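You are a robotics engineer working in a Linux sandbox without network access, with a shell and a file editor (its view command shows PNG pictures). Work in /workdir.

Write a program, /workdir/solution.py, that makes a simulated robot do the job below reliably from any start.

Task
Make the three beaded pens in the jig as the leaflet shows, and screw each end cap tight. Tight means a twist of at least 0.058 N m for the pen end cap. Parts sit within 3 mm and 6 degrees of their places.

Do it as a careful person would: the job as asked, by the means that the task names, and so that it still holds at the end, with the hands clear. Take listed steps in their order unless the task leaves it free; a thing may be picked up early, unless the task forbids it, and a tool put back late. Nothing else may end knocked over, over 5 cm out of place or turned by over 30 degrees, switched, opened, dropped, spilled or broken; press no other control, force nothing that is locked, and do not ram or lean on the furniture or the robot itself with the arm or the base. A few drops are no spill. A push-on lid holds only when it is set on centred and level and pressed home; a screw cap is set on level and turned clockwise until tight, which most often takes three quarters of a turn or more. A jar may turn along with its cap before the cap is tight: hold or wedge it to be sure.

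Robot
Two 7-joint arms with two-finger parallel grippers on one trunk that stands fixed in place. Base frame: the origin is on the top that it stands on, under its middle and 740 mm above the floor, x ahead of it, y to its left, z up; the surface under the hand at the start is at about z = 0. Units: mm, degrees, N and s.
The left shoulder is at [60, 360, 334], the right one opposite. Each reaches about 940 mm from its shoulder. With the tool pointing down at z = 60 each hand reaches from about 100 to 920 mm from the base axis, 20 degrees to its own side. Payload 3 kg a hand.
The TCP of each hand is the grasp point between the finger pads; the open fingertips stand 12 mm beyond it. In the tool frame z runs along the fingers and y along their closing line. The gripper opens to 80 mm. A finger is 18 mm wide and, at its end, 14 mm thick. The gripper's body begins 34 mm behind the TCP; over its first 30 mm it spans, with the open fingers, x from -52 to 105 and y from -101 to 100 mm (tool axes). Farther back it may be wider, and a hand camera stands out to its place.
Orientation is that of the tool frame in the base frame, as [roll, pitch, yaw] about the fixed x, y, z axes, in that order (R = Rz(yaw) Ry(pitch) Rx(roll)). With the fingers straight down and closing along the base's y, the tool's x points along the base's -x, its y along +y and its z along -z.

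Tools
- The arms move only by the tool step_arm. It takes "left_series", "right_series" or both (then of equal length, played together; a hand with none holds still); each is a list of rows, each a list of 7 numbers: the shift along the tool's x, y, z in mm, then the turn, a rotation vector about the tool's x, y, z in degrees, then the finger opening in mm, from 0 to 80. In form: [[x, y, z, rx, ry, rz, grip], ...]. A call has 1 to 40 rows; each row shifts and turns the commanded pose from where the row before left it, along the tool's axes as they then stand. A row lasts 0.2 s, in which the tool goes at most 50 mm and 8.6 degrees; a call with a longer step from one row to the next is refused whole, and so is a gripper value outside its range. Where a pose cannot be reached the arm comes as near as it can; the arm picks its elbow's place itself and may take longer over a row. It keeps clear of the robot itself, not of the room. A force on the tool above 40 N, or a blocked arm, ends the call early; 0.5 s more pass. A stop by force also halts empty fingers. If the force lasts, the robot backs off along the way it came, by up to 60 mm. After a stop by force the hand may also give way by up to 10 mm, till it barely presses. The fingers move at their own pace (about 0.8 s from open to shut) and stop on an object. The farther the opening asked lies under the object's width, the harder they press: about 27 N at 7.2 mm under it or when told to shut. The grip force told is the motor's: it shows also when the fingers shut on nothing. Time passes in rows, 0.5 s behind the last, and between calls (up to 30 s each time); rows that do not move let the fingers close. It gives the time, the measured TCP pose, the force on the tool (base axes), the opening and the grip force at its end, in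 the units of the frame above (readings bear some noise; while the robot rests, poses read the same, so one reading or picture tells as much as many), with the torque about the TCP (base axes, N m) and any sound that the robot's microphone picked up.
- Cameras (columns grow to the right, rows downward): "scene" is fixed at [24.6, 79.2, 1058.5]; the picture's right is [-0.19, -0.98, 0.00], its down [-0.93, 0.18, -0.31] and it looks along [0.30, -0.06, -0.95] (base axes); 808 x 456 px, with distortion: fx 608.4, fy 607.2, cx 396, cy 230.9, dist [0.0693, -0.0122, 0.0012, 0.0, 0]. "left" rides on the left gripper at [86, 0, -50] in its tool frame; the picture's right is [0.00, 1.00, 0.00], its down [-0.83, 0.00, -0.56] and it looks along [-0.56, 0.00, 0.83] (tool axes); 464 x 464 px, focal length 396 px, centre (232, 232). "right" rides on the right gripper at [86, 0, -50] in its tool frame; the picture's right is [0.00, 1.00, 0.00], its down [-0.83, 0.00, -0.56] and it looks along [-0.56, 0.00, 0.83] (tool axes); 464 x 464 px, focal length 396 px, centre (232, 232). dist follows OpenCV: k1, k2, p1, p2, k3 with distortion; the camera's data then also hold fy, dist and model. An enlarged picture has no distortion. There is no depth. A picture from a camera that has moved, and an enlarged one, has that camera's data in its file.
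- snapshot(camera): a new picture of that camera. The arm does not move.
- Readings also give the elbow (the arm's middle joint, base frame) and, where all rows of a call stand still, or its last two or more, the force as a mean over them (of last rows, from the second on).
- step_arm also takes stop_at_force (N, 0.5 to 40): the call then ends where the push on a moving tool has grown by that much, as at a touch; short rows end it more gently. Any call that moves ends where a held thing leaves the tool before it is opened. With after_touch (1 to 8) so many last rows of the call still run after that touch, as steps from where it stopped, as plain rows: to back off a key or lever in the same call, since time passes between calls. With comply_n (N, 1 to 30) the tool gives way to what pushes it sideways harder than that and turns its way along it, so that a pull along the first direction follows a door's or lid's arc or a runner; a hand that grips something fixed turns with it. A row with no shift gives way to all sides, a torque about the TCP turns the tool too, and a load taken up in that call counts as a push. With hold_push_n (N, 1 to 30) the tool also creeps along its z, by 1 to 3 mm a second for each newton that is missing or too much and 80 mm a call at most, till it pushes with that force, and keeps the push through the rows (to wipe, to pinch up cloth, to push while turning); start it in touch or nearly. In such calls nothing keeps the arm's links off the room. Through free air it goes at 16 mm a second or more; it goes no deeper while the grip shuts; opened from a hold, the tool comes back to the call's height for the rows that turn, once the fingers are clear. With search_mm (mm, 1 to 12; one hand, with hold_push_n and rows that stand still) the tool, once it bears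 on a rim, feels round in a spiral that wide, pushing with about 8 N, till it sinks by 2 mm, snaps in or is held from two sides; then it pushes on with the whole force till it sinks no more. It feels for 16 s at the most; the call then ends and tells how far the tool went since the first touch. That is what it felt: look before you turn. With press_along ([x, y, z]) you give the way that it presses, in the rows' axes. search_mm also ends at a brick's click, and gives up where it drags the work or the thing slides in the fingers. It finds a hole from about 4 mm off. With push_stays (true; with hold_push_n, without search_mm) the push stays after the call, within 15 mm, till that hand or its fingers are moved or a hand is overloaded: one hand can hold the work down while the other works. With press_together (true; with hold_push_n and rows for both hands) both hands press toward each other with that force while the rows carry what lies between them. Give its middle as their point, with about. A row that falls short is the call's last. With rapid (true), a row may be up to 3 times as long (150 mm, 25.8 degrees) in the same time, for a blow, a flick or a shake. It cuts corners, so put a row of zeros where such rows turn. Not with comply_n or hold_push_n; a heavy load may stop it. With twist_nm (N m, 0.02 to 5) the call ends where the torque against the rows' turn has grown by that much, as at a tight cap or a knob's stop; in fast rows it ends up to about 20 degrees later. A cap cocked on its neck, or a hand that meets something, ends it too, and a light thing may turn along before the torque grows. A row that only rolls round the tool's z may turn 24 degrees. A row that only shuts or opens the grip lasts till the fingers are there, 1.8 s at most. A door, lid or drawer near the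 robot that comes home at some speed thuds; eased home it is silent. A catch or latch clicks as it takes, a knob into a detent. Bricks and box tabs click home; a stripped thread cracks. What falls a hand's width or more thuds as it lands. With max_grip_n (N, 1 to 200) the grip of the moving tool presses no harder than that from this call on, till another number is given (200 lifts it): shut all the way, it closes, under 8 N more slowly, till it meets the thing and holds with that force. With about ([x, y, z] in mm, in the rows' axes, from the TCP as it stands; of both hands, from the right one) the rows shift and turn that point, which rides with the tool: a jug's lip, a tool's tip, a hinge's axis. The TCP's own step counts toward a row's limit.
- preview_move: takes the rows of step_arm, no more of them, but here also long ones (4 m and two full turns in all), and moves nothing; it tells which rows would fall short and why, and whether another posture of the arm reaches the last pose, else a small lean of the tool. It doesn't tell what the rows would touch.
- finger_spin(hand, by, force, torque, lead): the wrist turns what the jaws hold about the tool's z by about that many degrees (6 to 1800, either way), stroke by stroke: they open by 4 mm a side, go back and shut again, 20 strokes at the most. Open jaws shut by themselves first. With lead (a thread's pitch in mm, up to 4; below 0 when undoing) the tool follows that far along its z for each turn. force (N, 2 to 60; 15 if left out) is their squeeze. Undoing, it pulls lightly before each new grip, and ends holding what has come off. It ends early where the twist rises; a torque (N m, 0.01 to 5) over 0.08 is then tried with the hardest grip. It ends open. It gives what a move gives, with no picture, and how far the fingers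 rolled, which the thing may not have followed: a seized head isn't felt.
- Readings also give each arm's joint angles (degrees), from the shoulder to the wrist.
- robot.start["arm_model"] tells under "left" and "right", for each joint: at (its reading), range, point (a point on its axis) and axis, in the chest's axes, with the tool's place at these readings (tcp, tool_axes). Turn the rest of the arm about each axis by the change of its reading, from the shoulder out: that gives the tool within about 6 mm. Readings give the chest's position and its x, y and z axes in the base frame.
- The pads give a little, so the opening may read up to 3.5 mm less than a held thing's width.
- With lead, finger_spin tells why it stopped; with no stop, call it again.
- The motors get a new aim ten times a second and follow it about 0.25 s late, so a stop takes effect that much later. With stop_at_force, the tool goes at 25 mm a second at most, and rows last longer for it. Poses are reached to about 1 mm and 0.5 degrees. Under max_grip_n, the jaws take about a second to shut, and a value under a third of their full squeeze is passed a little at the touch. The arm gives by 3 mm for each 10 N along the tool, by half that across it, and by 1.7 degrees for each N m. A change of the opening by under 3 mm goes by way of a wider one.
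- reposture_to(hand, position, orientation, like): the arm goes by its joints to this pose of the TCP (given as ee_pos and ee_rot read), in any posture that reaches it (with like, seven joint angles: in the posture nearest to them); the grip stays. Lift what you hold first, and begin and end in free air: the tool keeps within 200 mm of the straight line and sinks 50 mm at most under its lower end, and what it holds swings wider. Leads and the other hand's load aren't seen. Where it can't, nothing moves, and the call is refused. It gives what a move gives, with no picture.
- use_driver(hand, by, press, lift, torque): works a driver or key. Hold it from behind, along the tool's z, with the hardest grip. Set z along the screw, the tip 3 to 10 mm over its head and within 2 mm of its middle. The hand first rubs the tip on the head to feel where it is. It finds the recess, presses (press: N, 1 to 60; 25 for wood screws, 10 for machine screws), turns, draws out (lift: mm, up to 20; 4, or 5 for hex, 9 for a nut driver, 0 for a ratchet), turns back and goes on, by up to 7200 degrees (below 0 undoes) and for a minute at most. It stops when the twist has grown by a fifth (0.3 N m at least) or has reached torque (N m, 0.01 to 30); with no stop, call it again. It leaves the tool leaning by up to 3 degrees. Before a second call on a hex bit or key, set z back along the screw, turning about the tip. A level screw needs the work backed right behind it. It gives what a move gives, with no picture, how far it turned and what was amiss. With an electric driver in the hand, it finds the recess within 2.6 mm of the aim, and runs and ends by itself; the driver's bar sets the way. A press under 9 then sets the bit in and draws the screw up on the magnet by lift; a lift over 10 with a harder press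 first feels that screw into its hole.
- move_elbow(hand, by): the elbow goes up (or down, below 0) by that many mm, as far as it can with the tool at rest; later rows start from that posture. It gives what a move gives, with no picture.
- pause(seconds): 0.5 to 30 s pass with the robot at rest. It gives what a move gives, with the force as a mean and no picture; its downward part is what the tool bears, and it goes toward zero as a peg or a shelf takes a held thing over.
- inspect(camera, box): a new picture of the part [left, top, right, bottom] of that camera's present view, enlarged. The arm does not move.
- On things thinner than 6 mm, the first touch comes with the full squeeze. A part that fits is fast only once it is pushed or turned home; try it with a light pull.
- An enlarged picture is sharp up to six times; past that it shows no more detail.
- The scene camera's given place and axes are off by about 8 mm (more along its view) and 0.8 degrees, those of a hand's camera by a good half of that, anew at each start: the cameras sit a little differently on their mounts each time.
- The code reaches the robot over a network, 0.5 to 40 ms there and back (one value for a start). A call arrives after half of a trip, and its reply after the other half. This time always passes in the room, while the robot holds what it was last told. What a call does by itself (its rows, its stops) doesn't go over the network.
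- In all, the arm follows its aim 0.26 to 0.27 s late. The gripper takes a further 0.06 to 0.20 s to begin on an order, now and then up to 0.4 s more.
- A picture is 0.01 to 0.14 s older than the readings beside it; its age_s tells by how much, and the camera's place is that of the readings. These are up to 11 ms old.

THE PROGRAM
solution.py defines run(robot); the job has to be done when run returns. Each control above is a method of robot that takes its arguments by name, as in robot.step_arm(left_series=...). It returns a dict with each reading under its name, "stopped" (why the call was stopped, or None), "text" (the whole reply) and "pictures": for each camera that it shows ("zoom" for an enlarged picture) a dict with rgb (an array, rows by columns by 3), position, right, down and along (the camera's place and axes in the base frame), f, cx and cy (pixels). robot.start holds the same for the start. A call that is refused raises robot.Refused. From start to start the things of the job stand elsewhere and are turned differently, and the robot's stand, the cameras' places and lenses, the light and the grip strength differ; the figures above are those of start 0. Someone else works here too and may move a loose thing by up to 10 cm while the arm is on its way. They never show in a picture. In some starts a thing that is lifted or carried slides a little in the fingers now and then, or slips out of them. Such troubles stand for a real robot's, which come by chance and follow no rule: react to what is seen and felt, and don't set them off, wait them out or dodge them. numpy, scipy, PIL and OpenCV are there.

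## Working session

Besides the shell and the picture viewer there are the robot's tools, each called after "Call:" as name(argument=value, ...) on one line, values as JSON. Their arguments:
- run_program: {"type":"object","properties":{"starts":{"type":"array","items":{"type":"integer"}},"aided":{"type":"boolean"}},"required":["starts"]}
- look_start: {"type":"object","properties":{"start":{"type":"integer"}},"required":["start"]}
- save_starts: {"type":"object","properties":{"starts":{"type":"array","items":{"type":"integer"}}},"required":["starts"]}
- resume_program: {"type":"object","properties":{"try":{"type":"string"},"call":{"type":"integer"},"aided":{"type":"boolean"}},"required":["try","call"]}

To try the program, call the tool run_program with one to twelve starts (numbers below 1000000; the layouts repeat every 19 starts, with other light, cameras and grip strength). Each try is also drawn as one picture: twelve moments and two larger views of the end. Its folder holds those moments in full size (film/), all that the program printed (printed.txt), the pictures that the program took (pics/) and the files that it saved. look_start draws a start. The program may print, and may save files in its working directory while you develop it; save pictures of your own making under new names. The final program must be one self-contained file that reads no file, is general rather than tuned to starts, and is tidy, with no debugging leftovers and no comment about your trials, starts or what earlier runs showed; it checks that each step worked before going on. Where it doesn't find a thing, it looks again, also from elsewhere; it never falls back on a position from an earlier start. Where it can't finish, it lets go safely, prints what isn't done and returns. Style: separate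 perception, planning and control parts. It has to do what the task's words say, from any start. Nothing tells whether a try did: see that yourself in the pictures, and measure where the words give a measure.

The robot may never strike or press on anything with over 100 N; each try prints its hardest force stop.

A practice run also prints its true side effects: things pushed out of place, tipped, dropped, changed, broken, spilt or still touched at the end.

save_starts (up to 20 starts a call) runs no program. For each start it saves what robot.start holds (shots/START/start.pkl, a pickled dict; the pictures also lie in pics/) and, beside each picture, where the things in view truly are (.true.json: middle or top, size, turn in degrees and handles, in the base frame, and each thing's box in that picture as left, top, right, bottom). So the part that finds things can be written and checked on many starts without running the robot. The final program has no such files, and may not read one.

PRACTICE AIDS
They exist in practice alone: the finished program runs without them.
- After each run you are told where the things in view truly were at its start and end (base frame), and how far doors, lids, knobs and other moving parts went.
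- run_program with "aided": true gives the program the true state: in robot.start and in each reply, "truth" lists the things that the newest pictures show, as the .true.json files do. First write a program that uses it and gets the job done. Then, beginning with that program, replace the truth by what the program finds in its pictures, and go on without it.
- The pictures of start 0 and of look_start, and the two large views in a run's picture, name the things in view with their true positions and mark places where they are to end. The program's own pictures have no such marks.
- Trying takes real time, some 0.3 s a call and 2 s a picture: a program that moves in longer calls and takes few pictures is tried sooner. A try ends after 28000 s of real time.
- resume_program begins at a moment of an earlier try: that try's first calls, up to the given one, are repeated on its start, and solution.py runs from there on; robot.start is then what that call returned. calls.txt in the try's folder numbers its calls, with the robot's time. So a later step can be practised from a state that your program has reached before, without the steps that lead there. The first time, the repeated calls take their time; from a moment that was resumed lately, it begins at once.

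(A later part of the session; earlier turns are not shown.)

Call:
run_program(starts=[105,107,111,108,112,95,96,97,98,99,100,101], aided=true)

```text
start 105: the program ran to its end; ended at 2434 s after 1575 calls; force stops 0; side effects: none; picture: runs/031_start105/film.png
truly, at the start (base frame, mm): pen beading jig middle [239.0, -139.0, 24.0], turned 139.0 degrees; pink pen barrel middle [330.0, -375.0, 77.0], turned -90.0 degrees; round green bead middle [381.0, -13.0, 8.0], turned -168.0 degrees; daisy bead middle [260.0, 135.0, 19.0], turned 96.0 degrees; round pink bead middle [308.0, 166.0, 15.0], turned 6.0 degrees; teal pen barrel middle [330.0, -435.0, 77.0], turned -90.0 degrees; wooden barrel bead middle [312.0, 199.0, 19.0], turned -103.0 degrees; black pen barrel middle [330.0, -315.0, 77.0], turned -90.0 degrees; round red bead middle [364.0, 151.0, 15.0], turned 112.0 degrees; gold lantern bead middle [150.0, 61.0, 10.0], turned -75.0 degrees; round purple bead middle [375.0, -187.0, 7.0], turned 84.0 degrees; pen end cap middle [371.0, -54.0, 8.0], turned 68.0 degrees; pen end cap middle [240.0, -375.0, 16.0], turned -90.0 degrees; pen end cap middle [379.0, -496.0, 7.0], turned 58.0 degrees; beaded pen leaflet middle [507.0, -165.0, 133.0], turned -89.0 degrees; pen barrel board middle [285.0, -375.0, 19.0], turned -90.0 degrees
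truly, at the end (base frame, mm): pen beading jig middle [239.0, -139.0, 24.0], turned 139.0 degrees; pink pen barrel middle [280.0, -184.0, 81.0], turned -41.0 degrees; round green bead middle [280.0, -183.0, 99.0], turned -68.0 degrees; daisy bead middle [280.0, -183.0, 118.0], turned 136.0 degrees; round pink bead middle [280.0, -183.0, 136.0], turned -56.0 degrees; teal pen barrel middle [234.0, -145.0, 81.0], turned -38.0 degrees; round orange bead middle [234.0, -145.0, 99.0], turned -48.0 degrees; wooden barrel bead middle [234.0, -144.0, 118.0], turned -53.0 degrees; round blue bead middle [234.0, -144.0, 136.0], turned -53.0 degrees; black pen barrel middle [189.0, -106.0, 81.0], turned -41.0 degrees; round red bead middle [190.0, -106.0, 99.0], turned 167.0 degrees; gold lantern bead middle [190.0, -106.0, 118.0], turned -91.0 degrees; round purple bead middle [190.0, -106.0, 136.0], turned -101.0 degrees; pen end cap middle [280.0, -184.0, 151.0], turned -12.0 degrees; pen end cap middle [234.0, -144.0, 151.0], turned -52.0 degrees; pen end cap middle [189.0, -106.0, 151.0], turned -148.0 degrees

start 107: the program ran to its end; ended at 1844 s after 1206 calls; force stops 0; side effects: none; picture: runs/031_start107/film.png
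truly, at the start (base frame, mm): pen beading jig middle [241.0, 42.0, 24.0], turned 1.0 degrees; pink pen barrel middle [380.0, -225.0, 77.0], turned -90.0 degrees; round green bead middle [332.0, 134.0, 7.0], turned -21.0 degrees; daisy bead middle [451.0, 319.0, 11.0], turned 35.0 degrees; round pink bead middle [249.0, 204.0, 15.0], turned -49.0 degrees; teal pen barrel middle [380.0, -285.0, 77.0], turned -90.0 degrees; round orange bead middle [367.0, 245.0, 15.0], turned 163.0 degrees; wooden barrel bead middle [261.0, 287.0, 19.0], turned -97.0 degrees; round blue bead middle [306.0, 376.0, 15.0], turned -22.0 degrees; black pen barrel middle [380.0, -165.0, 77.0], turned -90.0 degrees; round red bead middle [383.0, 67.0, 7.0], turned -76.0 degrees; gold lantern bead middle [390.0, 109.0, 11.0], turned -87.0 degrees; round purple bead middle [261.0, 402.0, 7.0], turned -161.0 degrees; pen end cap middle [364.0, -42.0, 8.0], turned 85.0 degrees; pen end cap middle [247.0, -217.0, 16.0], turned 104.0 degrees; pen end cap middle [145.0, -183.0, 8.0], turned -73.0 degrees
truly, at the end (base frame, mm): pen beading jig middle [241.0, 42.0, 24.0], turned 1.0 degrees; pink pen barrel middle [181.0, 49.0, 81.0], turned -119.0 degrees; round green bead middle [181.0, 48.0, 99.0], turned -103.0 degrees; daisy bead middle [181.0, 48.0, 118.0], turned 177.0 degrees; round pink bead middle [181.0, 47.0, 136.0], turned -83.0 degrees; teal pen barrel middle [241.0, 49.0, 81.0], turned 1.0 degrees; round orange bead middle [240.0, 48.0, 99.0], turned 105.0 degrees; wooden barrel bead middle [240.0, 48.0, 118.0], turned -156.0 degrees; round blue bead middle [240.0, 47.0, 136.0], turned -80.0 degrees; black pen barrel middle [300.0, 50.0, 81.0], turned 0.0 degrees; round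 red bead middle [300.0, 50.0, 99.0], turned -19.0 degrees; gold lantern bead middle [299.0, 50.0, 118.0], turned -48.0 degrees; round purple bead middle [298.0, 50.0, 136.0], turned 58.0 degrees; pen end cap middle [181.0, 48.0, 151.0], turned 30.0 degrees; pen end cap middle [241.0, 47.0, 151.0], turned 148.0 degrees; pen end cap middle [299.0, 50.0, 151.0], turned 26.0 degrees

start 111: the program ran to its end; ended at 2046 s after 1331 calls; force stops 1, the hardest at 40 N; side effects: none; picture: runs/031_start111/film.png
truly, at the start (base frame, mm): pen beading jig middle [335.0, -140.0, 24.0], turned -90.0 degrees; pink pen barrel middle [380.0, -375.0, 77.0], turned -90.0 degrees; round green bead middle [184.0, -110.0, 7.0], turned 154.0 degrees; daisy bead middle [206.0, 210.0, 11.0], turned -73.0 degrees; round pink bead middle [383.0, 19.0, 15.0], turned -172.0 degrees; teal pen barrel middle [380.0, -435.0, 77.0], turned -90.0 degrees; round orange bead middle [199.0, 50.0, 7.0], turned -75.0 degrees; wooden barrel bead middle [220.0, 6.0, 11.0], turned 31.0 degrees; round blue bead middle [241.0, 174.0, 15.0], turned -170.0 degrees; black pen barrel middle [380.0, -315.0, 77.0], turned -90.0 degrees; round red bead middle [224.0, -170.0, 7.0], turned -115.0 degrees; gold lantern bead middle [458.0, 175.0, 11.0], turned 70.0 degrees; round purple bead middle [362.0, 196.0, 15.0], turned 36.0 degrees; pen end cap middle [201.0, -298.0, 6.0], turned -89.0 degrees; pen end cap middle [247.0, -417.0, 16.0], turned -41.0 degrees; pen end cap middle [278.0, -467.0, 16.0], turned -54.0 degrees
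truly, at the end (base frame, mm): pen beading jig middle [335.0, -140.0, 24.0], turned -90.0 degrees; pink pen barrel middle [341.0, -80.0, 81.0], turned 30.0 degrees; daisy bead middle [339.0, -80.0, 118.0], turned -91.0 degrees; round pink bead middle [339.0, -80.0, 136.0], turned -112.0 degrees; teal pen barrel middle [343.0, -139.0, 81.0], turned 30.0 degrees; round orange bead middle [343.0, -138.0, 99.0], turned -138.0 degrees; wooden barrel bead middle [343.0, -138.0, 118.0], turned -30.0 degrees; round blue bead middle [343.0, -138.0, 136.0], turned 130.0 degrees; black pen barrel middle [342.0, -199.0, 81.0], turned -153.0 degrees; round red bead middle [342.0, -199.0, 99.0], turned -177.0 degrees; gold lantern bead middle [342.0, -199.0, 118.0], turned 0.0 degrees; round purple bead middle [341.0, -199.0, 136.0], turned -24.0 degrees; pen end cap middle [341.0, -198.0, 151.0], turned 52.0 degrees; pen end cap middle [338.0, -81.0, 151.0], turned -2.0 degrees; pen end cap middle [343.0, -137.0, 151.0], turned -35.0 degrees

start 108: the program ran to its end; ended at 2904 s after 1712 calls; force stops 0; side effects: none; picture: runs/031_start108/film.png
truly, at the start (base frame, mm): pen beading jig middle [335.0, -90.0, 24.0], turned -90.0 degrees; pink pen barrel middle [380.0, -325.0, 77.0], turned -90.0 degrees; round green bead middle [315.0, 326.0, 7.0], turned -66.0 degrees; daisy bead middle [253.0, -17.0, 11.0], turned 14.0 degrees; round pink bead middle [453.0, 233.0, 8.0], turned 136.0 degrees; teal pen barrel middle [380.0, -385.0, 77.0], turned -90.0 degrees; round orange bead middle [201.0, 307.0, 7.0], turned 85.0 degrees; wooden barrel bead middle [376.0, 196.0, 19.0], turned -141.0 degrees; round blue bead middle [401.0, 100.0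, 15.0], turned 107.0 degrees; black pen barrel middle [380.0, -265.0, 77.0], turned -90.0 degrees; round red bead middle [205.0, 87.0, 7.0], turned 98.0 degrees; gold lantern bead middle [382.0, 305.0, 11.0], turned 9.0 degrees; round purple bead middle [330.0, 195.0, 21.0], turned -110.0 degrees; pen end cap middle [176.0, -164.0, 8.0], turned -38.0 degrees; pen end cap middle [126.0, -254.0, 8.0], turned -171.0 degrees; pen end cap middle [323.0, -397.0, 16.0], turned 39.0 degrees
truly, at the end (base frame, mm): pen beading jig middle [335.0, -90.0, 24.0], turned -90.0 degrees; pink pen barrel middle [342.0, -29.0, 81.0], turned 29.0 degrees; round green bead middle [342.0, -28.0, 99.0], turned -145.0 degrees; daisy bead middle [342.0, -28.0, 118.0], turned 90.0 degrees; round pink bead middle [341.0, -28.0, 136.0], turned 83.0 degrees; teal pen barrel middle [343.0, -90.0, 81.0], turned -27.0 degrees; round orange bead middle [343.0, -89.0, 99.0], turned 22.0 degrees; wooden barrel bead middle [343.0, -89.0, 118.0], turned 157.0 degrees; round blue bead middle [343.0, -89.0, 136.0], turned 36.0 degrees; black pen barrel middle [343.0, -150.0, 81.0], turned -36.0 degrees; gold lantern bead middle [343.0, -149.0, 118.0], turned -45.0 degrees; round purple bead middle [344.0, -149.0, 136.0], turned -157.0 degrees; pen end cap middle [342.0, -28.0, 151.0], turned -1.0 degrees; pen end cap middle [356.0, -43.0, 18.0], turned 139.0 degrees; pen end cap middle [343.0, -90.0, 151.0], turned 84.0 degrees

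start 112: the program ran to its end; ended at 1897 s after 1230 calls; force stops 0; side effects: none; picture: runs/031_start112/film.png
truly, at the start (base frame, mm): pen beading jig middle [335.0, -90.0, 24.0], turned -90.0 degrees; pink pen barrel middle [380.0, -325.0, 77.0], turned -90.0 degrees; round green bead middle [192.0, -35.0, 7.0], turned -33.0 degrees; daisy bead middle [260.0, 303.0, 11.0], turned 172.0 degrees; round pink bead middle [413.0, 5.0, 8.0], turned -131.0 degrees; teal pen barrel middle [380.0, -385.0, 77.0], turned -90.0 degrees; round orange bead middle [462.0, 200.0, 8.0], turned -45.0 degrees; wooden barrel bead middle [368.0, 320.0, 11.0], turned 95.0 degrees; round blue bead middle [252.0, -68.0, 7.0], turned 151.0 degrees; black pen barrel middle [380.0, -265.0, 77.0], turned -90.0 degrees; round red bead middle [231.0, -11.0, 7.0], turned 133.0 degrees; gold lantern bead middle [300.0, 220.0, 19.0], turned 61.0 degrees; round purple bead middle [225.0, 143.0, 7.0], turned 114.0 degrees; pen end cap middle [330.0, -244.0, 16.0], turned -15.0 degrees; pen end cap middle [192.0, -374.0, 8.0], turned 93.0 degrees; beaded pen leaflet middle [573.0, -62.0, 133.0], turned -92.0 degrees
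truly, at the end (base frame, mm): pen beading jig middle [335.0, -90.0, 24.0], turned -90.0 degrees; pink pen barrel middle [344.0, -30.0, 81.0], turned 30.0 degrees; round green bead middle [345.0, -30.0, 99.0], turned -103.0 degrees; daisy bead middle [346.0, -30.0, 118.0], turned 86.0 degrees; round pink bead middle [346.0, -30.0, 136.0], turned 34.0 degrees; teal pen barrel middle [342.0, -90.0, 81.0], turned 30.0 degrees; round orange bead middle [341.0, -90.0, 99.0], turned 171.0 degrees; wooden barrel bead middle [341.0, -91.0, 118.0], turned 34.0 degrees; round blue bead middle [341.0, -91.0, 136.0], turned 89.0 degrees; black pen barrel middle [343.0, -150.0, 81.0], turned 27.0 degrees; round red bead middle [343.0, -150.0, 99.0], turned -175.0 degrees; gold lantern bead middle [343.0, -150.0, 118.0], turned 0.0 degrees; round purple bead middle [342.0, -150.0, 136.0], turned 44.0 degrees; pen end cap middle [343.0, -150.0, 151.0], turned 28.0 degrees; pen end cap middle [340.0, -91.0, 151.0], turned 123.0 degrees; pen end cap middle [345.0, -30.0, 151.0], turned -58.0 degrees

start 95: the program ran to its end; ended at 1761 s after 1179 calls; force stops 0; side effects: none; picture: runs/031_start95/film.png
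truly, at the start (base frame, mm): pen beading jig middle [335.0, 10.0, 24.0], turned -90.0 degrees; pink pen barrel middle [380.0, -225.0, 77.0], turned -90.0 degrees; round green bead middle [211.0, 199.0, 7.0], turned 166.0 degrees; daisy bead middle [447.0, 333.0, 11.0], turned -155.0 degrees; round pink bead middle [189.0, 296.0, 7.0], turned -101.0 degrees; teal pen barrel middle [380.0, -285.0, 77.0], turned -90.0 degrees; round orange bead middle [220.0, 130.0, 7.0], turned 119.0 degrees; wooden barrel bead middle [195.0, -9.0, 11.0], turned 16.0 degrees; round blue bead middle [344.0, 284.0, 15.0], turned -63.0 degrees; black pen barrel middle [380.0, -165.0, 77.0], turned -90.0 degrees; round red bead middle [390.0, 422.0, 7.0], turned 56.0 degrees; gold lantern bead middle [213.0, 395.0, 11.0], turned -13.0 degrees; round purple bead middle [416.0, 111.0, 7.0], turned -123.0 degrees; pen end cap middle [260.0, 2.0, 8.0], turned -157.0 degrees; pen end cap middle [205.0, -112.0, 8.0], turned 154.0 degrees; pen end cap middle [460.0, -444.0, 8.0], turned 122.0 degrees
truly, at the end (base frame, mm): pen beading jig middle [335.0, 10.0, 24.0], turned -90.0 degrees; pink pen barrel middle [344.0, 72.0, 81.0], turned -30.0 degrees; round green bead middle [344.0, 73.0, 99.0], turned 123.0 degrees; daisy bead middle [344.0, 74.0, 118.0], turned 89.0 degrees; round pink bead middle [344.0, 75.0, 136.0], turned -162.0 degrees; teal pen barrel middle [343.0, 11.0, 81.0], turned 30.0 degrees; round orange bead middle [343.0, 11.0, 99.0], turned 176.0 degrees; wooden barrel bead middle [343.0, 11.0, 118.0], turned 75.0 degrees; round blue bead middle [343.0, 12.0, 136.0], turned -127.0 degrees; black pen barrel middle [343.0, -51.0, 81.0], turned -30.0 degrees; round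 red bead middle [343.0, -51.0, 99.0], turned -6.0 degrees; gold lantern bead middle [343.0, -51.0, 118.0], turned -93.0 degrees; round purple bead middle [343.0, -52.0, 136.0], turned 173.0 degrees; pen end cap middle [343.0, -51.0, 151.0], turned -115.0 degrees; pen end cap middle [345.0, 75.0, 151.0], turned -163.0 degrees; pen end cap middle [343.0, 11.0, 151.0], turned 165.0 degrees

start 96: the program ran to its end; ended at 1896 s after 1249 calls; force stops 0; side effects: none; picture: runs/031_start96/film.png
truly, at the start (base frame, mm): pen beading jig middle [322.0, 52.0, 24.0], turned -94.0 degrees; pink pen barrel middle [380.0, -175.0, 77.0], turned -90.0 degrees; round green bead middle [233.0, 278.0, 15.0], turned -24.0 degrees; daisy bead middle [342.0, 268.0, 19.0], turned 6.0 degrees; round pink bead middle [419.0, 71.0, 7.0], turned 136.0 degrees; teal pen barrel middle [380.0, -235.0, 77.0], turned -90.0 degrees; round orange bead middle [219.0, 175.0, 7.0], turned -146.0 degrees; wooden barrel bead middle [414.0, 4.0, 11.0], turned 91.0 degrees; round blue bead middle [258.0, 431.0, 15.0], turned -22.0 degrees; black pen barrel middle [380.0, -115.0, 77.0], turned -90.0 degrees; round red bead middle [354.0, 454.0, 15.0], turned -2.0 degrees; gold lantern bead middle [391.0, 382.0, 19.0], turned -154.0 degrees; round purple bead middle [307.0, 176.0, 7.0], turned -88.0 degrees; pen end cap middle [242.0, -81.0, 16.0], turned -104.0 degrees; pen end cap middle [371.0, -272.0, 16.0], turned 158.0 degrees; pen end cap middle [302.0, -326.0, 8.0], turned -132.0 degrees
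truly, at the end (base frame, mm): pen beading jig middle [322.0, 52.0, 24.0], turned -94.0 degrees; pink pen barrel middle [334.0, 112.0, 81.0], turned 24.0 degrees; round green bead middle [334.0, 112.0, 99.0], turned -88.0 degrees; daisy bead middle [335.0, 112.0, 118.0], turned -93.0 degrees; round pink bead middle [335.0, 112.0, 136.0], turned -165.0 degrees; teal pen barrel middle [331.0, 52.0, 81.0], turned 25.0 degrees; round orange bead middle [332.0, 52.0, 99.0], turned -80.0 degrees; wooden barrel bead middle [332.0, 52.0, 118.0], turned 147.0 degrees; round blue bead middle [332.0, 52.0, 136.0], turned -84.0 degrees; black pen barrel middle [326.0, -9.0, 81.0], turned -157.0 degrees; round red bead middle [325.0, -10.0, 99.0], turned -59.0 degrees; gold lantern bead middle [325.0, -10.0, 118.0], turned 131.0 degrees; round purple bead middle [325.0, -10.0, 136.0], turned -26.0 degrees; pen end cap middle [332.0, 52.0, 151.0], turned -62.0 degrees; pen end cap middle [325.0, -10.0, 151.0], turned -160.0 degrees; pen end cap middle [335.0, 112.0, 151.0], turned -95.0 degrees

start 97: the program ran to its end; ended at 1760 s after 1183 calls; force stops 0; side effects: none; picture: runs/031_start97/film.png
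truly, at the start (base frame, mm): pen beading jig middle [239.0, -44.0, 24.0], turned 103.0 degrees; pink pen barrel middle [380.0, -275.0, 77.0], turned -90.0 degrees; round green bead middle [292.0, 343.0, 7.0], turned 24.0 degrees; daisy bead middle [198.0, 188.0, 11.0], turned -161.0 degrees; round pink bead middle [339.0, -41.0, 7.0], turned -174.0 degrees; teal pen barrel middle [380.0, -335.0, 77.0], turned -90.0 degrees; round orange bead middle [196.0, 289.0, 7.0], turned -39.0 degrees; wooden barrel bead middle [209.0, 134.0, 11.0], turned 65.0 degrees; round blue bead middle [424.0, -6.0, 7.0], turned -27.0 degrees; black pen barrel middle [380.0, -215.0, 77.0], turned -90.0 degrees; round red bead middle [239.0, 377.0, 7.0], turned -77.0 degrees; gold lantern bead middle [180.0, 242.0, 11.0], turned -114.0 degrees; round purple bead middle [373.0, 251.0, 15.0], turned 62.0 degrees; pen end cap middle [396.0, -81.0, 8.0], turned -123.0 degrees; pen end cap middle [304.0, -253.0, 16.0], turned 103.0 degrees; pen end cap middle [534.0, -363.0, 8.0], turned 38.0 degrees
truly, at the end (base frame, mm): pen beading jig middle [239.0, -44.0, 24.0], turned 103.0 degrees; pink pen barrel middle [244.0, -105.0, 81.0], turned 163.0 degrees; round green bead middle [244.0, -105.0, 99.0], turned 85.0 degrees; daisy bead middle [244.0, -104.0, 118.0], turned 105.0 degrees; round pink bead middle [244.0, -104.0, 136.0], turned -117.0 degrees; teal pen barrel middle [233.0, -45.0, 81.0], turned -18.0 degrees; round orange bead middle [233.0, -44.0, 99.0], turned -80.0 degrees; wooden barrel bead middle [233.0, -44.0, 118.0], turned 10.0 degrees; round blue bead middle [234.0, -44.0, 136.0], turned 38.0 degrees; black pen barrel middle [218.0, 13.0, 81.0], turned -21.0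 degrees; round red bead middle [218.0, 14.0, 99.0], turned -135.0 degrees; gold lantern bead middle [219.0, 13.0, 118.0], turned -170.0 degrees; round purple bead middle [219.0, 13.0, 136.0], turned 4.0 degrees; pen end cap middle [244.0, -105.0, 151.0], turned -79.0 degrees; pen end cap middle [218.0, 13.0, 151.0], turned 142.0 degrees; pen end cap middle [234.0, -44.0, 151.0], turned 84.0 degrees

start 98: the program ran to its end; ended at 2013 s after 1416 calls; force stops 0; side effects: none; picture: runs/031_start98/film.png
truly, at the start (base frame, mm): pen beading jig middle [327.0, -45.0, 24.0], turned -86.0 degrees; pink pen barrel middle [330.0, -275.0, 77.0], turned -90.0 degrees; round green bead middle [425.0, 302.0, 7.0], turned -62.0 degrees; daisy bead middle [334.0, 246.0, 19.0], turned -99.0 degrees; round pink bead middle [408.0, 247.0, 7.0], turned -139.0 degrees; teal pen barrel middle [330.0, -335.0, 77.0], turned -90.0 degrees; round orange bead middle [255.0, 20.0, 7.0], turned 11.0 degrees; wooden barrel bead middle [212.0, -122.0, 11.0], turned -165.0 degrees; round blue bead middle [301.0, 174.0, 15.0], turned 177.0 degrees; black pen barrel middle [330.0, -215.0, 77.0], turned -90.0 degrees; round red bead middle [376.0, 152.0, 15.0], turned 110.0 degrees; gold lantern bead middle [145.0, 142.0, 11.0], turned 116.0 degrees; round purple bead middle [133.0, -5.0, 7.0], turned -152.0 degrees; pen end cap middle [229.0, -156.0, 8.0], turned -103.0 degrees; pen end cap middle [103.0, -226.0, 8.0], turned 12.0 degrees; pen end cap middle [271.0, -428.0, 8.0], turned -98.0 degrees
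truly, at the end (base frame, mm): pen beading jig middle [327.0, -45.0, 24.0], turned -86.0 degrees; pink pen barrel middle [331.0, 17.0, 81.0], turned -146.0 degrees; round green bead middle [331.0, 17.0, 99.0], turned -122.0 degrees; daisy bead middle [331.0, 18.0, 118.0], turned -89.0 degrees; round pink bead middle [332.0, 18.0, 136.0], turned 160.0 degrees; teal pen barrel middle [335.0, -45.0, 81.0], turned -26.0 degrees; round orange bead middle [334.0, -46.0, 99.0], turned 66.0 degrees; wooden barrel bead middle [334.0, -46.0, 118.0], turned -109.0 degrees; round blue bead middle [334.0, -46.0, 136.0], turned 117.0 degrees; black pen barrel middle [340.0, -105.0, 81.0], turned -147.0 degrees; round red bead middle [340.0, -105.0, 99.0], turned 51.0 degrees; gold lantern bead middle [339.0, -106.0, 118.0], turned 49.0 degrees; round purple bead middle [339.0, -106.0, 136.0], turned 148.0 degrees; pen end cap middle [332.0, 19.0, 151.0], turned -59.0 degrees; pen end cap middle [334.0, -46.0, 151.0], turned -80.0 degrees; pen end cap middle [340.0, -105.0, 151.0], turned -179.0 degrees

start 99: the program ran to its end; ended at 1964 s after 1240 calls; force stops 0; side effects: none; picture: runs/031_start99/film.png
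truly, at the start (base frame, mm): pen beading jig middle [279.0, 71.0, 24.0], turned 93.0 degrees; pink pen barrel middle [380.0, -175.0, 77.0], turned -90.0 degrees; round green bead middle [392.0, 273.0, 15.0], turned -45.0 degrees; daisy bead middle [204.0, 165.0, 11.0], turned 27.0 degrees; round pink bead middle [361.0, 482.0, 7.0], turned -42.0 degrees; teal pen barrel middle [380.0, -235.0, 77.0], turned -90.0 degrees; round orange bead middle [483.0, 337.0, 8.0], turned -171.0 degrees; wooden barrel bead middle [203.0, 71.0, 11.0], turned -53.0 degrees; round blue bead middle [304.0, 497.0, 7.0], turned -73.0 degrees; black pen barrel middle [380.0, -115.0, 77.0], turned -90.0 degrees; round red bead middle [261.0, 382.0, 16.0], turned -115.0 degrees; gold lantern bead middle [339.0, 345.0, 19.0], turned 107.0 degrees; round purple bead middle [216.0, 273.0, 8.0], turned 72.0 degrees; pen end cap middle [181.0, -43.0, 8.0], turned 48.0 degrees; pen end cap middle [276.0, -114.0, 16.0], turned 87.0 degrees; beaded pen leaflet middle [573.0, 81.0, 133.0], turned -94.0 degrees
truly, at the end (base frame, mm): pen beading jig middle [279.0, 71.0, 24.0], turned 93.0 degrees; pink pen barrel middle [276.0, 9.0, 81.0], turned -27.0 degrees; round green bead middle [276.0, 8.0, 99.0], turned -104.0 degrees; daisy bead middle [277.0, 7.0, 118.0], turned -88.0 degrees; round pink bead middle [278.0, 6.0, 136.0], turned -107.0 degrees; teal pen barrel middle [271.0, 71.0, 81.0], turned -28.0 degrees; round orange bead middle [270.0, 71.0, 99.0], turned -158.0 degrees; wooden barrel bead middle [271.0, 71.0, 118.0], turned 6.0 degrees; round blue bead middle [271.0, 71.0, 136.0], turned -133.0 degrees; black pen barrel middle [268.0, 131.0, 81.0], turned 32.0 degrees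; round red bead middle [268.0, 131.0, 99.0], turned 111.0 degrees; gold lantern bead middle [269.0, 131.0, 118.0], turned 47.0 degrees; round purple bead middle [269.0, 131.0, 136.0], turned -114.0 degrees; pen end cap middle [277.0, 6.0, 151.0], turned 91.0 degrees; pen end cap middle [271.0, 71.0, 151.0], turned 127.0 degrees; pen end cap middle [268.0, 131.0, 151.0], turned 76.0 degrees

start 100: the program ran to its end; ended at 1764 s after 1203 calls; force stops 0; side effects: none; picture: runs/031_start100/film.png
truly, at the start (base frame, mm): pen beading jig middle [335.0, 10.0, 24.0], turned -90.0 degrees; pink pen barrel middle [380.0, -225.0, 77.0], turned -90.0 degrees; round green bead middle [248.0, -27.0, 7.0], turned 118.0 degrees; daisy bead middle [238.0, 286.0, 19.0], turned -65.0 degrees; round pink bead middle [182.0, -54.0, 7.0], turned -166.0 degrees; teal pen barrel middle [380.0, -285.0, 77.0], turned -90.0 degrees; round orange bead middle [206.0, 38.0, 7.0], turned 170.0 degrees; wooden barrel bead middle [214.0, 209.0, 11.0], turned -97.0 degrees; round blue bead middle [413.0, 91.0, 7.0], turned 40.0 degrees; black pen barrel middle [380.0, -165.0, 77.0], turned -90.0 degrees; round red bead middle [266.0, 194.0, 15.0], turned 92.0 degrees; gold lantern bead middle [312.0, 185.0, 19.0], turned 146.0 degrees; round purple bead middle [195.0, 116.0, 7.0], turned -87.0 degrees; pen end cap middle [255.0, 10.0, 8.0], turned 58.0 degrees; pen end cap middle [353.0, -365.0, 8.0], turned 111.0 degrees; pen end cap middle [491.0, -317.0, 8.0], turned -68.0 degrees
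truly, at the end (base frame, mm): pen beading jig middle [335.0, 10.0, 24.0], turned -90.0 degrees; pink pen barrel middle [344.0, 70.0, 81.0], turned -29.0 degrees; round green bead middle [344.0, 71.0, 99.0], turned 55.0 degrees; daisy bead middle [345.0, 70.0, 118.0], turned -90.0 degrees; round pink bead middle [344.0, 71.0, 136.0], turned -135.0 degrees; teal pen barrel middle [342.0, 9.0, 81.0], turned 30.0 degrees; round orange bead middle [342.0, 8.0, 99.0], turned 109.0 degrees; wooden barrel bead middle [341.0, 8.0, 118.0], turned -158.0 degrees; round blue bead middle [341.0, 7.0, 136.0], turned -18.0 degrees; black pen barrel middle [343.0, -50.0, 81.0], turned 30.0 degrees; round red bead middle [344.0, -49.0, 99.0], turned 33.0 degrees; gold lantern bead middle [343.0, -49.0, 118.0], turned 84.0 degrees; round purple bead middle [343.0, -49.0, 136.0], turned -153.0 degrees; pen end cap middle [343.0, -49.0, 151.0], turned 97.0 degrees; pen end cap middle [344.0, 70.0, 151.0], turned 152.0 degrees; pen end cap middle [342.0, 8.0, 151.0], turned -29.0 degrees

start 101: the program ran to its end; ended at 1771 s after 1213 calls; force stops 1, the hardest at 40 N; side effects: none; picture: runs/031_start101/film.png
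truly, at the start (base frame, mm): pen beading jig middle [335.0, -40.0, 24.0], turned -90.0 degrees; pink pen barrel middle [380.0, -275.0, 77.0], turned -90.0 degrees; round green bead middle [477.0, 289.0, 7.0], turned -118.0 degrees; daisy bead middle [224.0, 118.0, 19.0], turned -169.0 degrees; round pink bead middle [407.0, -74.0, 7.0], turned 145.0 degrees; teal pen barrel middle [380.0, -335.0, 77.0], turned -90.0 degrees; round orange bead middle [401.0, 226.0, 15.0], turned -115.0 degrees; wooden barrel bead middle [303.0, 238.0, 19.0], turned -29.0 degrees; round blue bead middle [403.0, 11.0, 7.0], turned -125.0 degrees; black pen barrel middle [380.0, -215.0, 77.0], turned -90.0 degrees; round red bead middle [223.0, 310.0, 15.0], turned -69.0 degrees; gold lantern bead middle [306.0, 369.0, 11.0], turned 83.0 degrees; round purple bead middle [237.0, -8.0, 7.0], turned 86.0 degrees; pen end cap middle [332.0, -238.0, 16.0], turned 143.0 degrees; pen end cap middle [202.0, -314.0, 8.0], turned 88.0 degrees; pen end cap middle [456.0, -402.0, 8.0], turned -7.0 degrees
truly, at the end (base frame, mm): pen beading jig middle [335.0, -40.0, 24.0], turned -90.0 degrees; pink pen barrel middle [342.0, 20.0, 81.0], turned -30.0 degrees; round green bead middle [341.0, 19.0, 99.0], turned -100.0 degrees; daisy bead middle [341.0, 19.0, 118.0], turned 89.0 degrees; round pink bead middle [340.0, 19.0, 136.0], turned -155.0 degrees; teal pen barrel middle [343.0, -40.0, 81.0], turned 30.0 degrees; round orange bead middle [344.0, -40.0, 99.0], turned -168.0 degrees; wooden barrel bead middle [343.0, -40.0, 118.0], turned -86.0 degrees; round blue bead middle [344.0, -41.0, 136.0], turned -66.0 degrees; black pen barrel middle [343.0, -100.0, 81.0], turned -31.0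 degrees; round red bead middle [344.0, -100.0, 99.0], turned -128.0 degrees; gold lantern bead middle [344.0, -100.0, 118.0], turned 134.0 degrees; round purple bead middle [344.0, -100.0, 136.0], turned 134.0 degrees; pen end cap middle [343.0, -40.0, 151.0], turned -174.0 degrees; pen end cap middle [340.0, 20.0, 151.0], turned 129.0 degrees; pen end cap middle [344.0, -100.0, 151.0], turned 26.0 degrees
```

```bash
cd /workdir && cp -r src src_031 && for d in runs/031_start*; do echo "== $d: $(grep -v '^ *$' $d/printed.txt | cut -c1-200 | tr '\n' '|')"; tail -1 $d/log.txt; done
```

```text
== runs/031_start100: The three pens are made and their caps are tight.|
 977  1764 END real 2260 cpu 170
== runs/031_start101: green round bead: it slipped out of the fingers|The three pens are made and their caps are tight.|
 984  1771 END real 2286 cpu 164
== runs/031_start105: The three pens are made and their caps are tight.|
1248  2434 END real 2846 cpu 260
== runs/031_start107: The three pens are made and their caps are tight.|
 972  1844 END real 2397 cpu 172
== runs/031_start108: blue round bead: it slipped out of the fingers|purple round bead: it sticks to its board|chrome end cap: no way to grip it was found|chrome end cap: no way to grip it was found|chrome end cap: no way to grip it was found|chrome end cap: no way to grip it was found|chrome end cap: no way to grip it was found|chrome end cap: no way to grip it was found|chrome end cap: no way to grip it was found|chrome end cap: no way to grip it was found|chrome end cap: no way to grip it was found|chrome end cap: no way to grip it was found|chrome end cap: it is not seen on its pen|chrome end cap: no way to grip it was found|chrome end cap: no way to grip it was found|chrome end cap: no way to grip it was found|chrome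 end cap: no way to grip it was found|chrome end cap: no way to grip it was found|chrome end cap: no way to grip it was found|chrome end cap: no way to grip it was found|chrome end cap: no way to grip it was found|chrome end cap: no way to grip it was found|chrome end cap: no way to grip it was found|chrome end cap: no way to grip it was found|chrome end cap: no way to grip it was found|Not done: the chrome end cap is not on the black pen|
1296  2904 END real 3420 cpu 701
== runs/031_start111: red round bead: the fingers did not get it|The three pens are made and their caps are tight.|
1039  2046 END real 2460 cpu 199
== runs/031_start112: The three pens are made and their caps are tight.|
 992  1897 END real 2377 cpu 192
== runs/031_start95: The three pens are made and their caps are tight.|
 954  1760 END real 2283 cpu 166
== runs/031_start96: orange round bead: it is no longer where it was seen|The three pens are made and their caps are tight.|
1004  1896 END real 2397 cpu 189
== runs/031_start97: The three pens are made and their caps are tight.|
 955  1760 END real 2287 cpu 164
== runs/031_start98: chrome end cap: it slipped out of the fingers|The three pens are made and their caps are tight.|
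1108  2013 END real 2528 cpu 205
== runs/031_start99: purple round bead: as it is held, it cannot be put on|The three pens are made and their caps are tight.|
1000  1964 END real 2426 cpu 184
```

```bash
cd /workdir && grep -n "STOP" runs/031_start111/log.txt | grep -iv "touch\|grown\|twist" | cut -c1-330 | head; echo; grep -n "STOP" runs/031_start101/log.txt | grep -iv "touch\|grown\|twist" | cut -c1-330 | head
```

```text
58: 161   254   STOP right step_arm stopped in row 12 (right hand): the force on the tool changed by as much as was asked; the commanded pose now lies on the row's line, as far along as  {} [341.4 -79.8 124.1] F [-0.2, -0.6, 0.8] q [  38    0    7  157    0   23 -103]
71: 204   322   STOP right step_arm stopped in row 12 (right hand): the force on the tool changed by as much as was asked; the commanded pose now lies on the row's line, as far along as  {} [ 341.8 -139.6  124. ] F [0.5, 0.1, 0.9] q [  40   -6   -2  164    0   22 -137]
84: 243   382   STOP right step_arm stopped in row 12 (right hand): the force on the tool changed by as much as was asked; the commanded pose now lies on the row's line, as far along as  {} [ 344.1 -199.7  125.3] F [0.4, -0.4, -0.2] q [  4 -12  30 169  16  22   7]
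115: 349   564   STOP left step_arm stopped in row 1 (left hand): the force on the tool passed its limit at 40 N (the readings are from after the stop); the commanded pose is now the mea {} [ 222.4 -168.8   13.2] F [-0.3, 0.1, 0.3] q [ 38  42  32 121 -45  30 -16]
230: 673  1135   STOP left step_arm stopped in row 9 (left hand): the force on the tool changed by as much as was asked; the commanded pose now lies on the row's line, as far along as th {} [342.3 -78.1 159.9] F [-0.2, -0.2, 0.1] q [-27  54  81 135 -74  49  28]
249: 737  1337   STOP left step_arm stopped in row 5 (left hand): the torque grew by the amount asked; the commanded pose is now the measured one {} [343.1 -79.6 159. ] F [0.3, -0.8, 0.3] q [ 19  14  37 132 -15  37  29]
251: 741  1342   STOP left step_arm stopped in row 5 (left hand): the torque grew by the amount asked; the commanded pose is now the measured one {} [343.1 -79.4 158.9] F [0.5, 0.0, -0.3] q [ 19  14  37 132 -15  37  27]
255: 743  1344   STOP left step_arm stopped in row 4 (left hand): the torque grew by the amount asked; the commanded pose is now the measured one {} [343.2 -79.4 158.9] F [0.4, 0.1, 0.2] q [ 20  14  37 132 -14  37  30]
276: 818  1476   STOP right step_arm stopped in row 10 (right hand): the force on the tool changed by as much as was asked; the commanded pose now lies on the row's line, as far along as  {} [ 343.  -140.2  159.2] F [1.0, -0.1, 1.6] q [-29 -37  76 159  55  46 -60]
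295: 882  1651   STOP right step_arm stopped in row 5 (right hand): the torque grew by the amount asked; the commanded pose is now the measured one {} [ 342.4 -138.3  160.5] F [-0.6, 0.4, 0.4] q [ 33 -13   5 163   2  30 -94]

58: 164   248   STOP left step_arm stopped in row 13 (left hand): the force on the tool changed by as much as was asked; the commanded pose now lies on the row's line, as far along as t {} [344.3  18.7 124.1] F [-0.1, 0.9, 1.5] q [ 27   6  22 148  -6  26   9]
71: 209   322   STOP right step_arm stopped in row 12 (right hand): the force on the tool changed by as much as was asked; the commanded pose now lies on the row's line, as far along as  {} [343.6 -39.8 124.5] F [0.1, -0.8, 0.1] q [  38    4   10  151   -1   25 -128]
85: 250   384   STOP right step_arm stopped in row 12 (right hand): the force on the tool changed by as much as was asked; the commanded pose now lies on the row's line, as far along as  {} [343.5 -97.9 125.4] F [-0.2, -0.7, 0.2] q [  37   -2    6  159    0   23 -106]
92: 275   425   STOP left step_arm stopped in row 1 (left hand): the force on the tool passed its limit at 40 N (the readings are from after the stop); the commanded pose is now the mea {} [476.8 289.7  13.9] F [-0.6, -0.2, 0.3] q [  3  24   4 149 -13   8 -40]
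213: 667  1090   STOP left step_arm stopped in row 10 (left hand): the force on the tool changed by as much as was asked; the commanded pose now lies on the row's line, as far along as t {} [342.5  19.6 161.1] F [1.4, 0.1, 0.6] q [  7  -3  45 155  23  17 -44]
232: 733  1260   STOP left step_arm stopped in row 5 (left hand): the torque grew by the amount asked; the commanded pose is now the measured one {} [344.3  19.3 158.5] F [0.1, -0.1, 0.2] q [ 30   1  20 148   0  32  17]
234: 737  1265   STOP left step_arm stopped in row 5 (left hand): the torque grew by the amount asked; the commanded pose is now the measured one {} [344.5  19.3 158.6] F [-0.6, 0.1, 0.7] q [ 30   1  20 148   0  32  15]
238: 739  1267   STOP left step_arm stopped in row 4 (left hand): the torque grew by the amount asked; the commanded pose is now the measured one {} [344.8  19.4 158. ] F [-0.7, 0.4, -0.5] q [ 30   1  20 148   0  32  18]
252: 788  1333   STOP left step_arm stopped in row 10 (left hand): the force on the tool changed by as much as was asked; the commanded pose now lies on the row's line, as far along as t {} [342.6 -39.3 160.4] F [0.1, -0.2, -0.1] q [ 30   7  24 140  -6  34  14]
270: 844  1494   STOP left step_arm stopped in row 8 (left hand): the torque grew by the amount asked; the commanded pose is now the measured one {} [341.1 -39.8 158.4] F [1.9, 0.0, 0.2] q [-50 -25 107 137  38  41 -14]
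```

```bash
cd /workdir && sed -n 108,124p runs/031_start111/log.txt | cut -c1-260; echo; sed -n 86,102p runs/031_start101/log.txt | cut -c1-260
```

```text
 323   510 enter goal [ 342.6 -140.   128.1] yaw 60 tilt 0 mouth [ 342.5 -140.2  150.3]
 327   518  enter -> True [-0.2 -0.1  0.9] F [0.9, -0.8, -0.2]
 331   523   #76 measure_seat 0.1s round bead 1v  [ 342.4 -139.1   98.9] lean 0.3 yaw -63.7 sup 0.72 over -0.9 <orange bead err [ 0.4  0.9 -0.1] yaw -138 tilt 0>
 331   523 fit ======== red round bead -> black  real 717 cpu 85
 337   548   #77 measure_part 0.9s 2v round bead [ 223.6 -170.1    7.2] lean 0.0 yaw -1.9 sup 0.76 hsv [356.1700134277344, 0.7400000095367432, 0.6200000047683716] <red bead err [-0.4 -0.1  0.2] yaw -115 tilt 0>
 338   553  approach -> left [ 223.6 -170.1   13.7] yaw -120 tilt 0 cost 0.8 direct True at [0.  0.  6.5] q [ 35  38  35 122 -42  32 -18]
 344   558   #78 measure_again 0.0s sup 0.77 moved [-0.2  0.  -0. ] tip [-0.2  0.  -0. ] <red bead err [-0.6 -0.1  0.2] yaw -115 tilt 0>
 349   564   STOP left step_arm stopped in row 1 (left hand): the force on the tool passed its limit at 40 N (the readings are from after the stop); the commanded pose is now the mea {} [ 222.4 -168.8   13.2] F [-0.3, 0.1, 0.3] q [ 38  42  32 121 -45  30 -16]
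 350   565 recover SETBACK <run_path>.Setback: the fingers did not get it
 357   592   #79 measure_part 0.7s 2v round bead [ 222.1 -169.6    7.2] lean 0.0 yaw -2.1 sup 0.71 hsv [355.6499938964844, 0.7400000095367432, 0.6899999976158142] <red bead err [-0.9 -0.6  0.2] yaw -113 tilt 0>
 358   596  approach -> left [ 222.1 -169.6   13.7] yaw -105 tilt 0 cost 0.7 direct True at [0.  0.  6.5] q [ 22  47  49 120 -59  40   6]
 364   600   #80 measure_again 0.0s sup 0.77 moved [ 0.  -0.3 -0. ] tip [ 0.  -0.3 -0. ] <red bead err [-0.9 -0.9  0.2] yaw -113 tilt 0>
 376   614   #81 measure_load 0.1s sup 0.78 at [-0.1 -0.5  6.8] axis [   0    1 -100] moved [ 0.  -0.5  0.1] <red bead err [-0.5 -0.6 -0.8] yaw -114 tilt 1>
 376   614  pick -> width 15.6 of 16.5 F 19.6
 380   621   #82 measure_barrel 0.8s 2v barrel [ 342.5 -200.2   81.1] lean 0.1 yaw -0.1 sup 0.69 tip [ 342.6 -200.2  150.1] <black barrel err [-0.5 -0.2  0.1] yaw -154 tilt 0>
 381   621   #83 measure_load 0.1s sup 0.74 at [-0.1 -0.5  6.8] axis [   0    0 -100] moved [ 0.  -0.5  0.1] <red bead err [-0.6 -0.5 -0.5] yaw -174 tilt 1>
 383   623   #84 measure_load 0.1s sup 0.75 at [-0.1 -0.5  6.8] axis [   0    0 -100] moved [ 0.  -0.5  0.1] <red bead err [-0.7  0.4 -0.7] yaw -174 tilt 1>

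 250   384  enter -> True [0.2 1.6 0.9] F [-0.2, -0.7, 0.2]
 256   392   #62 measure_barrel 0.7s 2v barrel [343.  -99.5  81.1] lean 0.1 yaw -3.1 sup 0.73 tip [343.1 -99.5 150.1] <black barrel err [0.  0.5 0.1] yaw -30 tilt 0>
 256   392 fit ======== green round bead -> pink  real 609 cpu 71
 261   408   #63 measure_part 0.8s 2v round bead [477.3 289.3   7.4] lean 0.0 yaw -1.8 sup 0.75 hsv [141.3000030517578, 0.6100000143051147, 0.5400000214576721] <green bead err [0.3 0.3 0.4] yaw -118 tilt 0>
 262   412  approach -> left [477.3 289.3  13.7] yaw -60 tilt 0 cost 0.8 direct True at [0.  0.  6.3] q [  1  19   6 150 -11  11 -42]
 268   417   #64 measure_again 0.0s sup 0.76 moved [0. 0. 0.] tip [0. 0. 0.] <green bead err [0.4 0.3 0.4] yaw -118 tilt 0>
 275   425   STOP left step_arm stopped in row 1 (left hand): the force on the tool passed its limit at 40 N (the readings are from after the stop); the commanded pose is now the mea {} [476.8 289.7  13.9] F [-0.6, -0.2, 0.3] q [  3  24   4 149 -13   8 -40]
 280   429   #65 measure_load 0.1s sup 0.73 at [-0.6 -0.1  6.6] axis [   0    1 -100] moved [-0.  -0.1  0.1] <green bead err [ 0.3 -0.   0.1] yaw -120 tilt 1>
 280   429  pick -> width 14.9 of 16.5 F 19.2
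 281   436 recover SETBACK <run_path>.Setback: it slipped out of the fingers
 289   455   #66 measure_barrel 0.7s 2v barrel [343.3  20.9  80.9] lean 0.3 yaw 0.3 sup 0.57 tip [343.6  21.  149.9] <pink barrel err [ 0.3  0.9 -0.1] yaw -30 tilt 0>
 291   457   #67 measure_seat 0.1s round bead 1v  [343.   20.7  98.7] lean 0.2 yaw 0.1 sup 0.73 over -0.7 <green bead err [ 0.   0.7 -0.3] yaw -100 tilt 0>
 291   457 fit ======== orange round bead -> teal  real 673 cpu 76
 295   467   #68 measure_part 1.3s 2v round bead [401.1 226.9  15.1] lean 0.0 yaw 0.7 sup 0.82 hsv [36.720001220703125, 0.7099999785423279, 0.9300000071525574] <orange bead err [0.1 0.9 0.1] yaw -115 tilt 0>
 296   472  approach -> right [401.1 226.9  21.7] yaw 135 tilt 0 cost 1.6 direct True at [0.  0.  6.6] q [ 33  51  31  93 -35  45 -55]
 302   477   #69 measure_again 0.0s sup 0.77 moved [-0.3  0.4  0. ] tip [-0.3  0.4  0. ] <orange bead err [-0.2  1.3  0.2] yaw -115 tilt 0>
 314   490   #70 measure_load 0.1s sup 0.73 at [-0.7 -0.   7.5] axis [   0   -1 -100] moved [ 0.  -0.  -0.3] <orange bead err [ 0.2  1.  -0.6] yaw -115 tilt 1>
```

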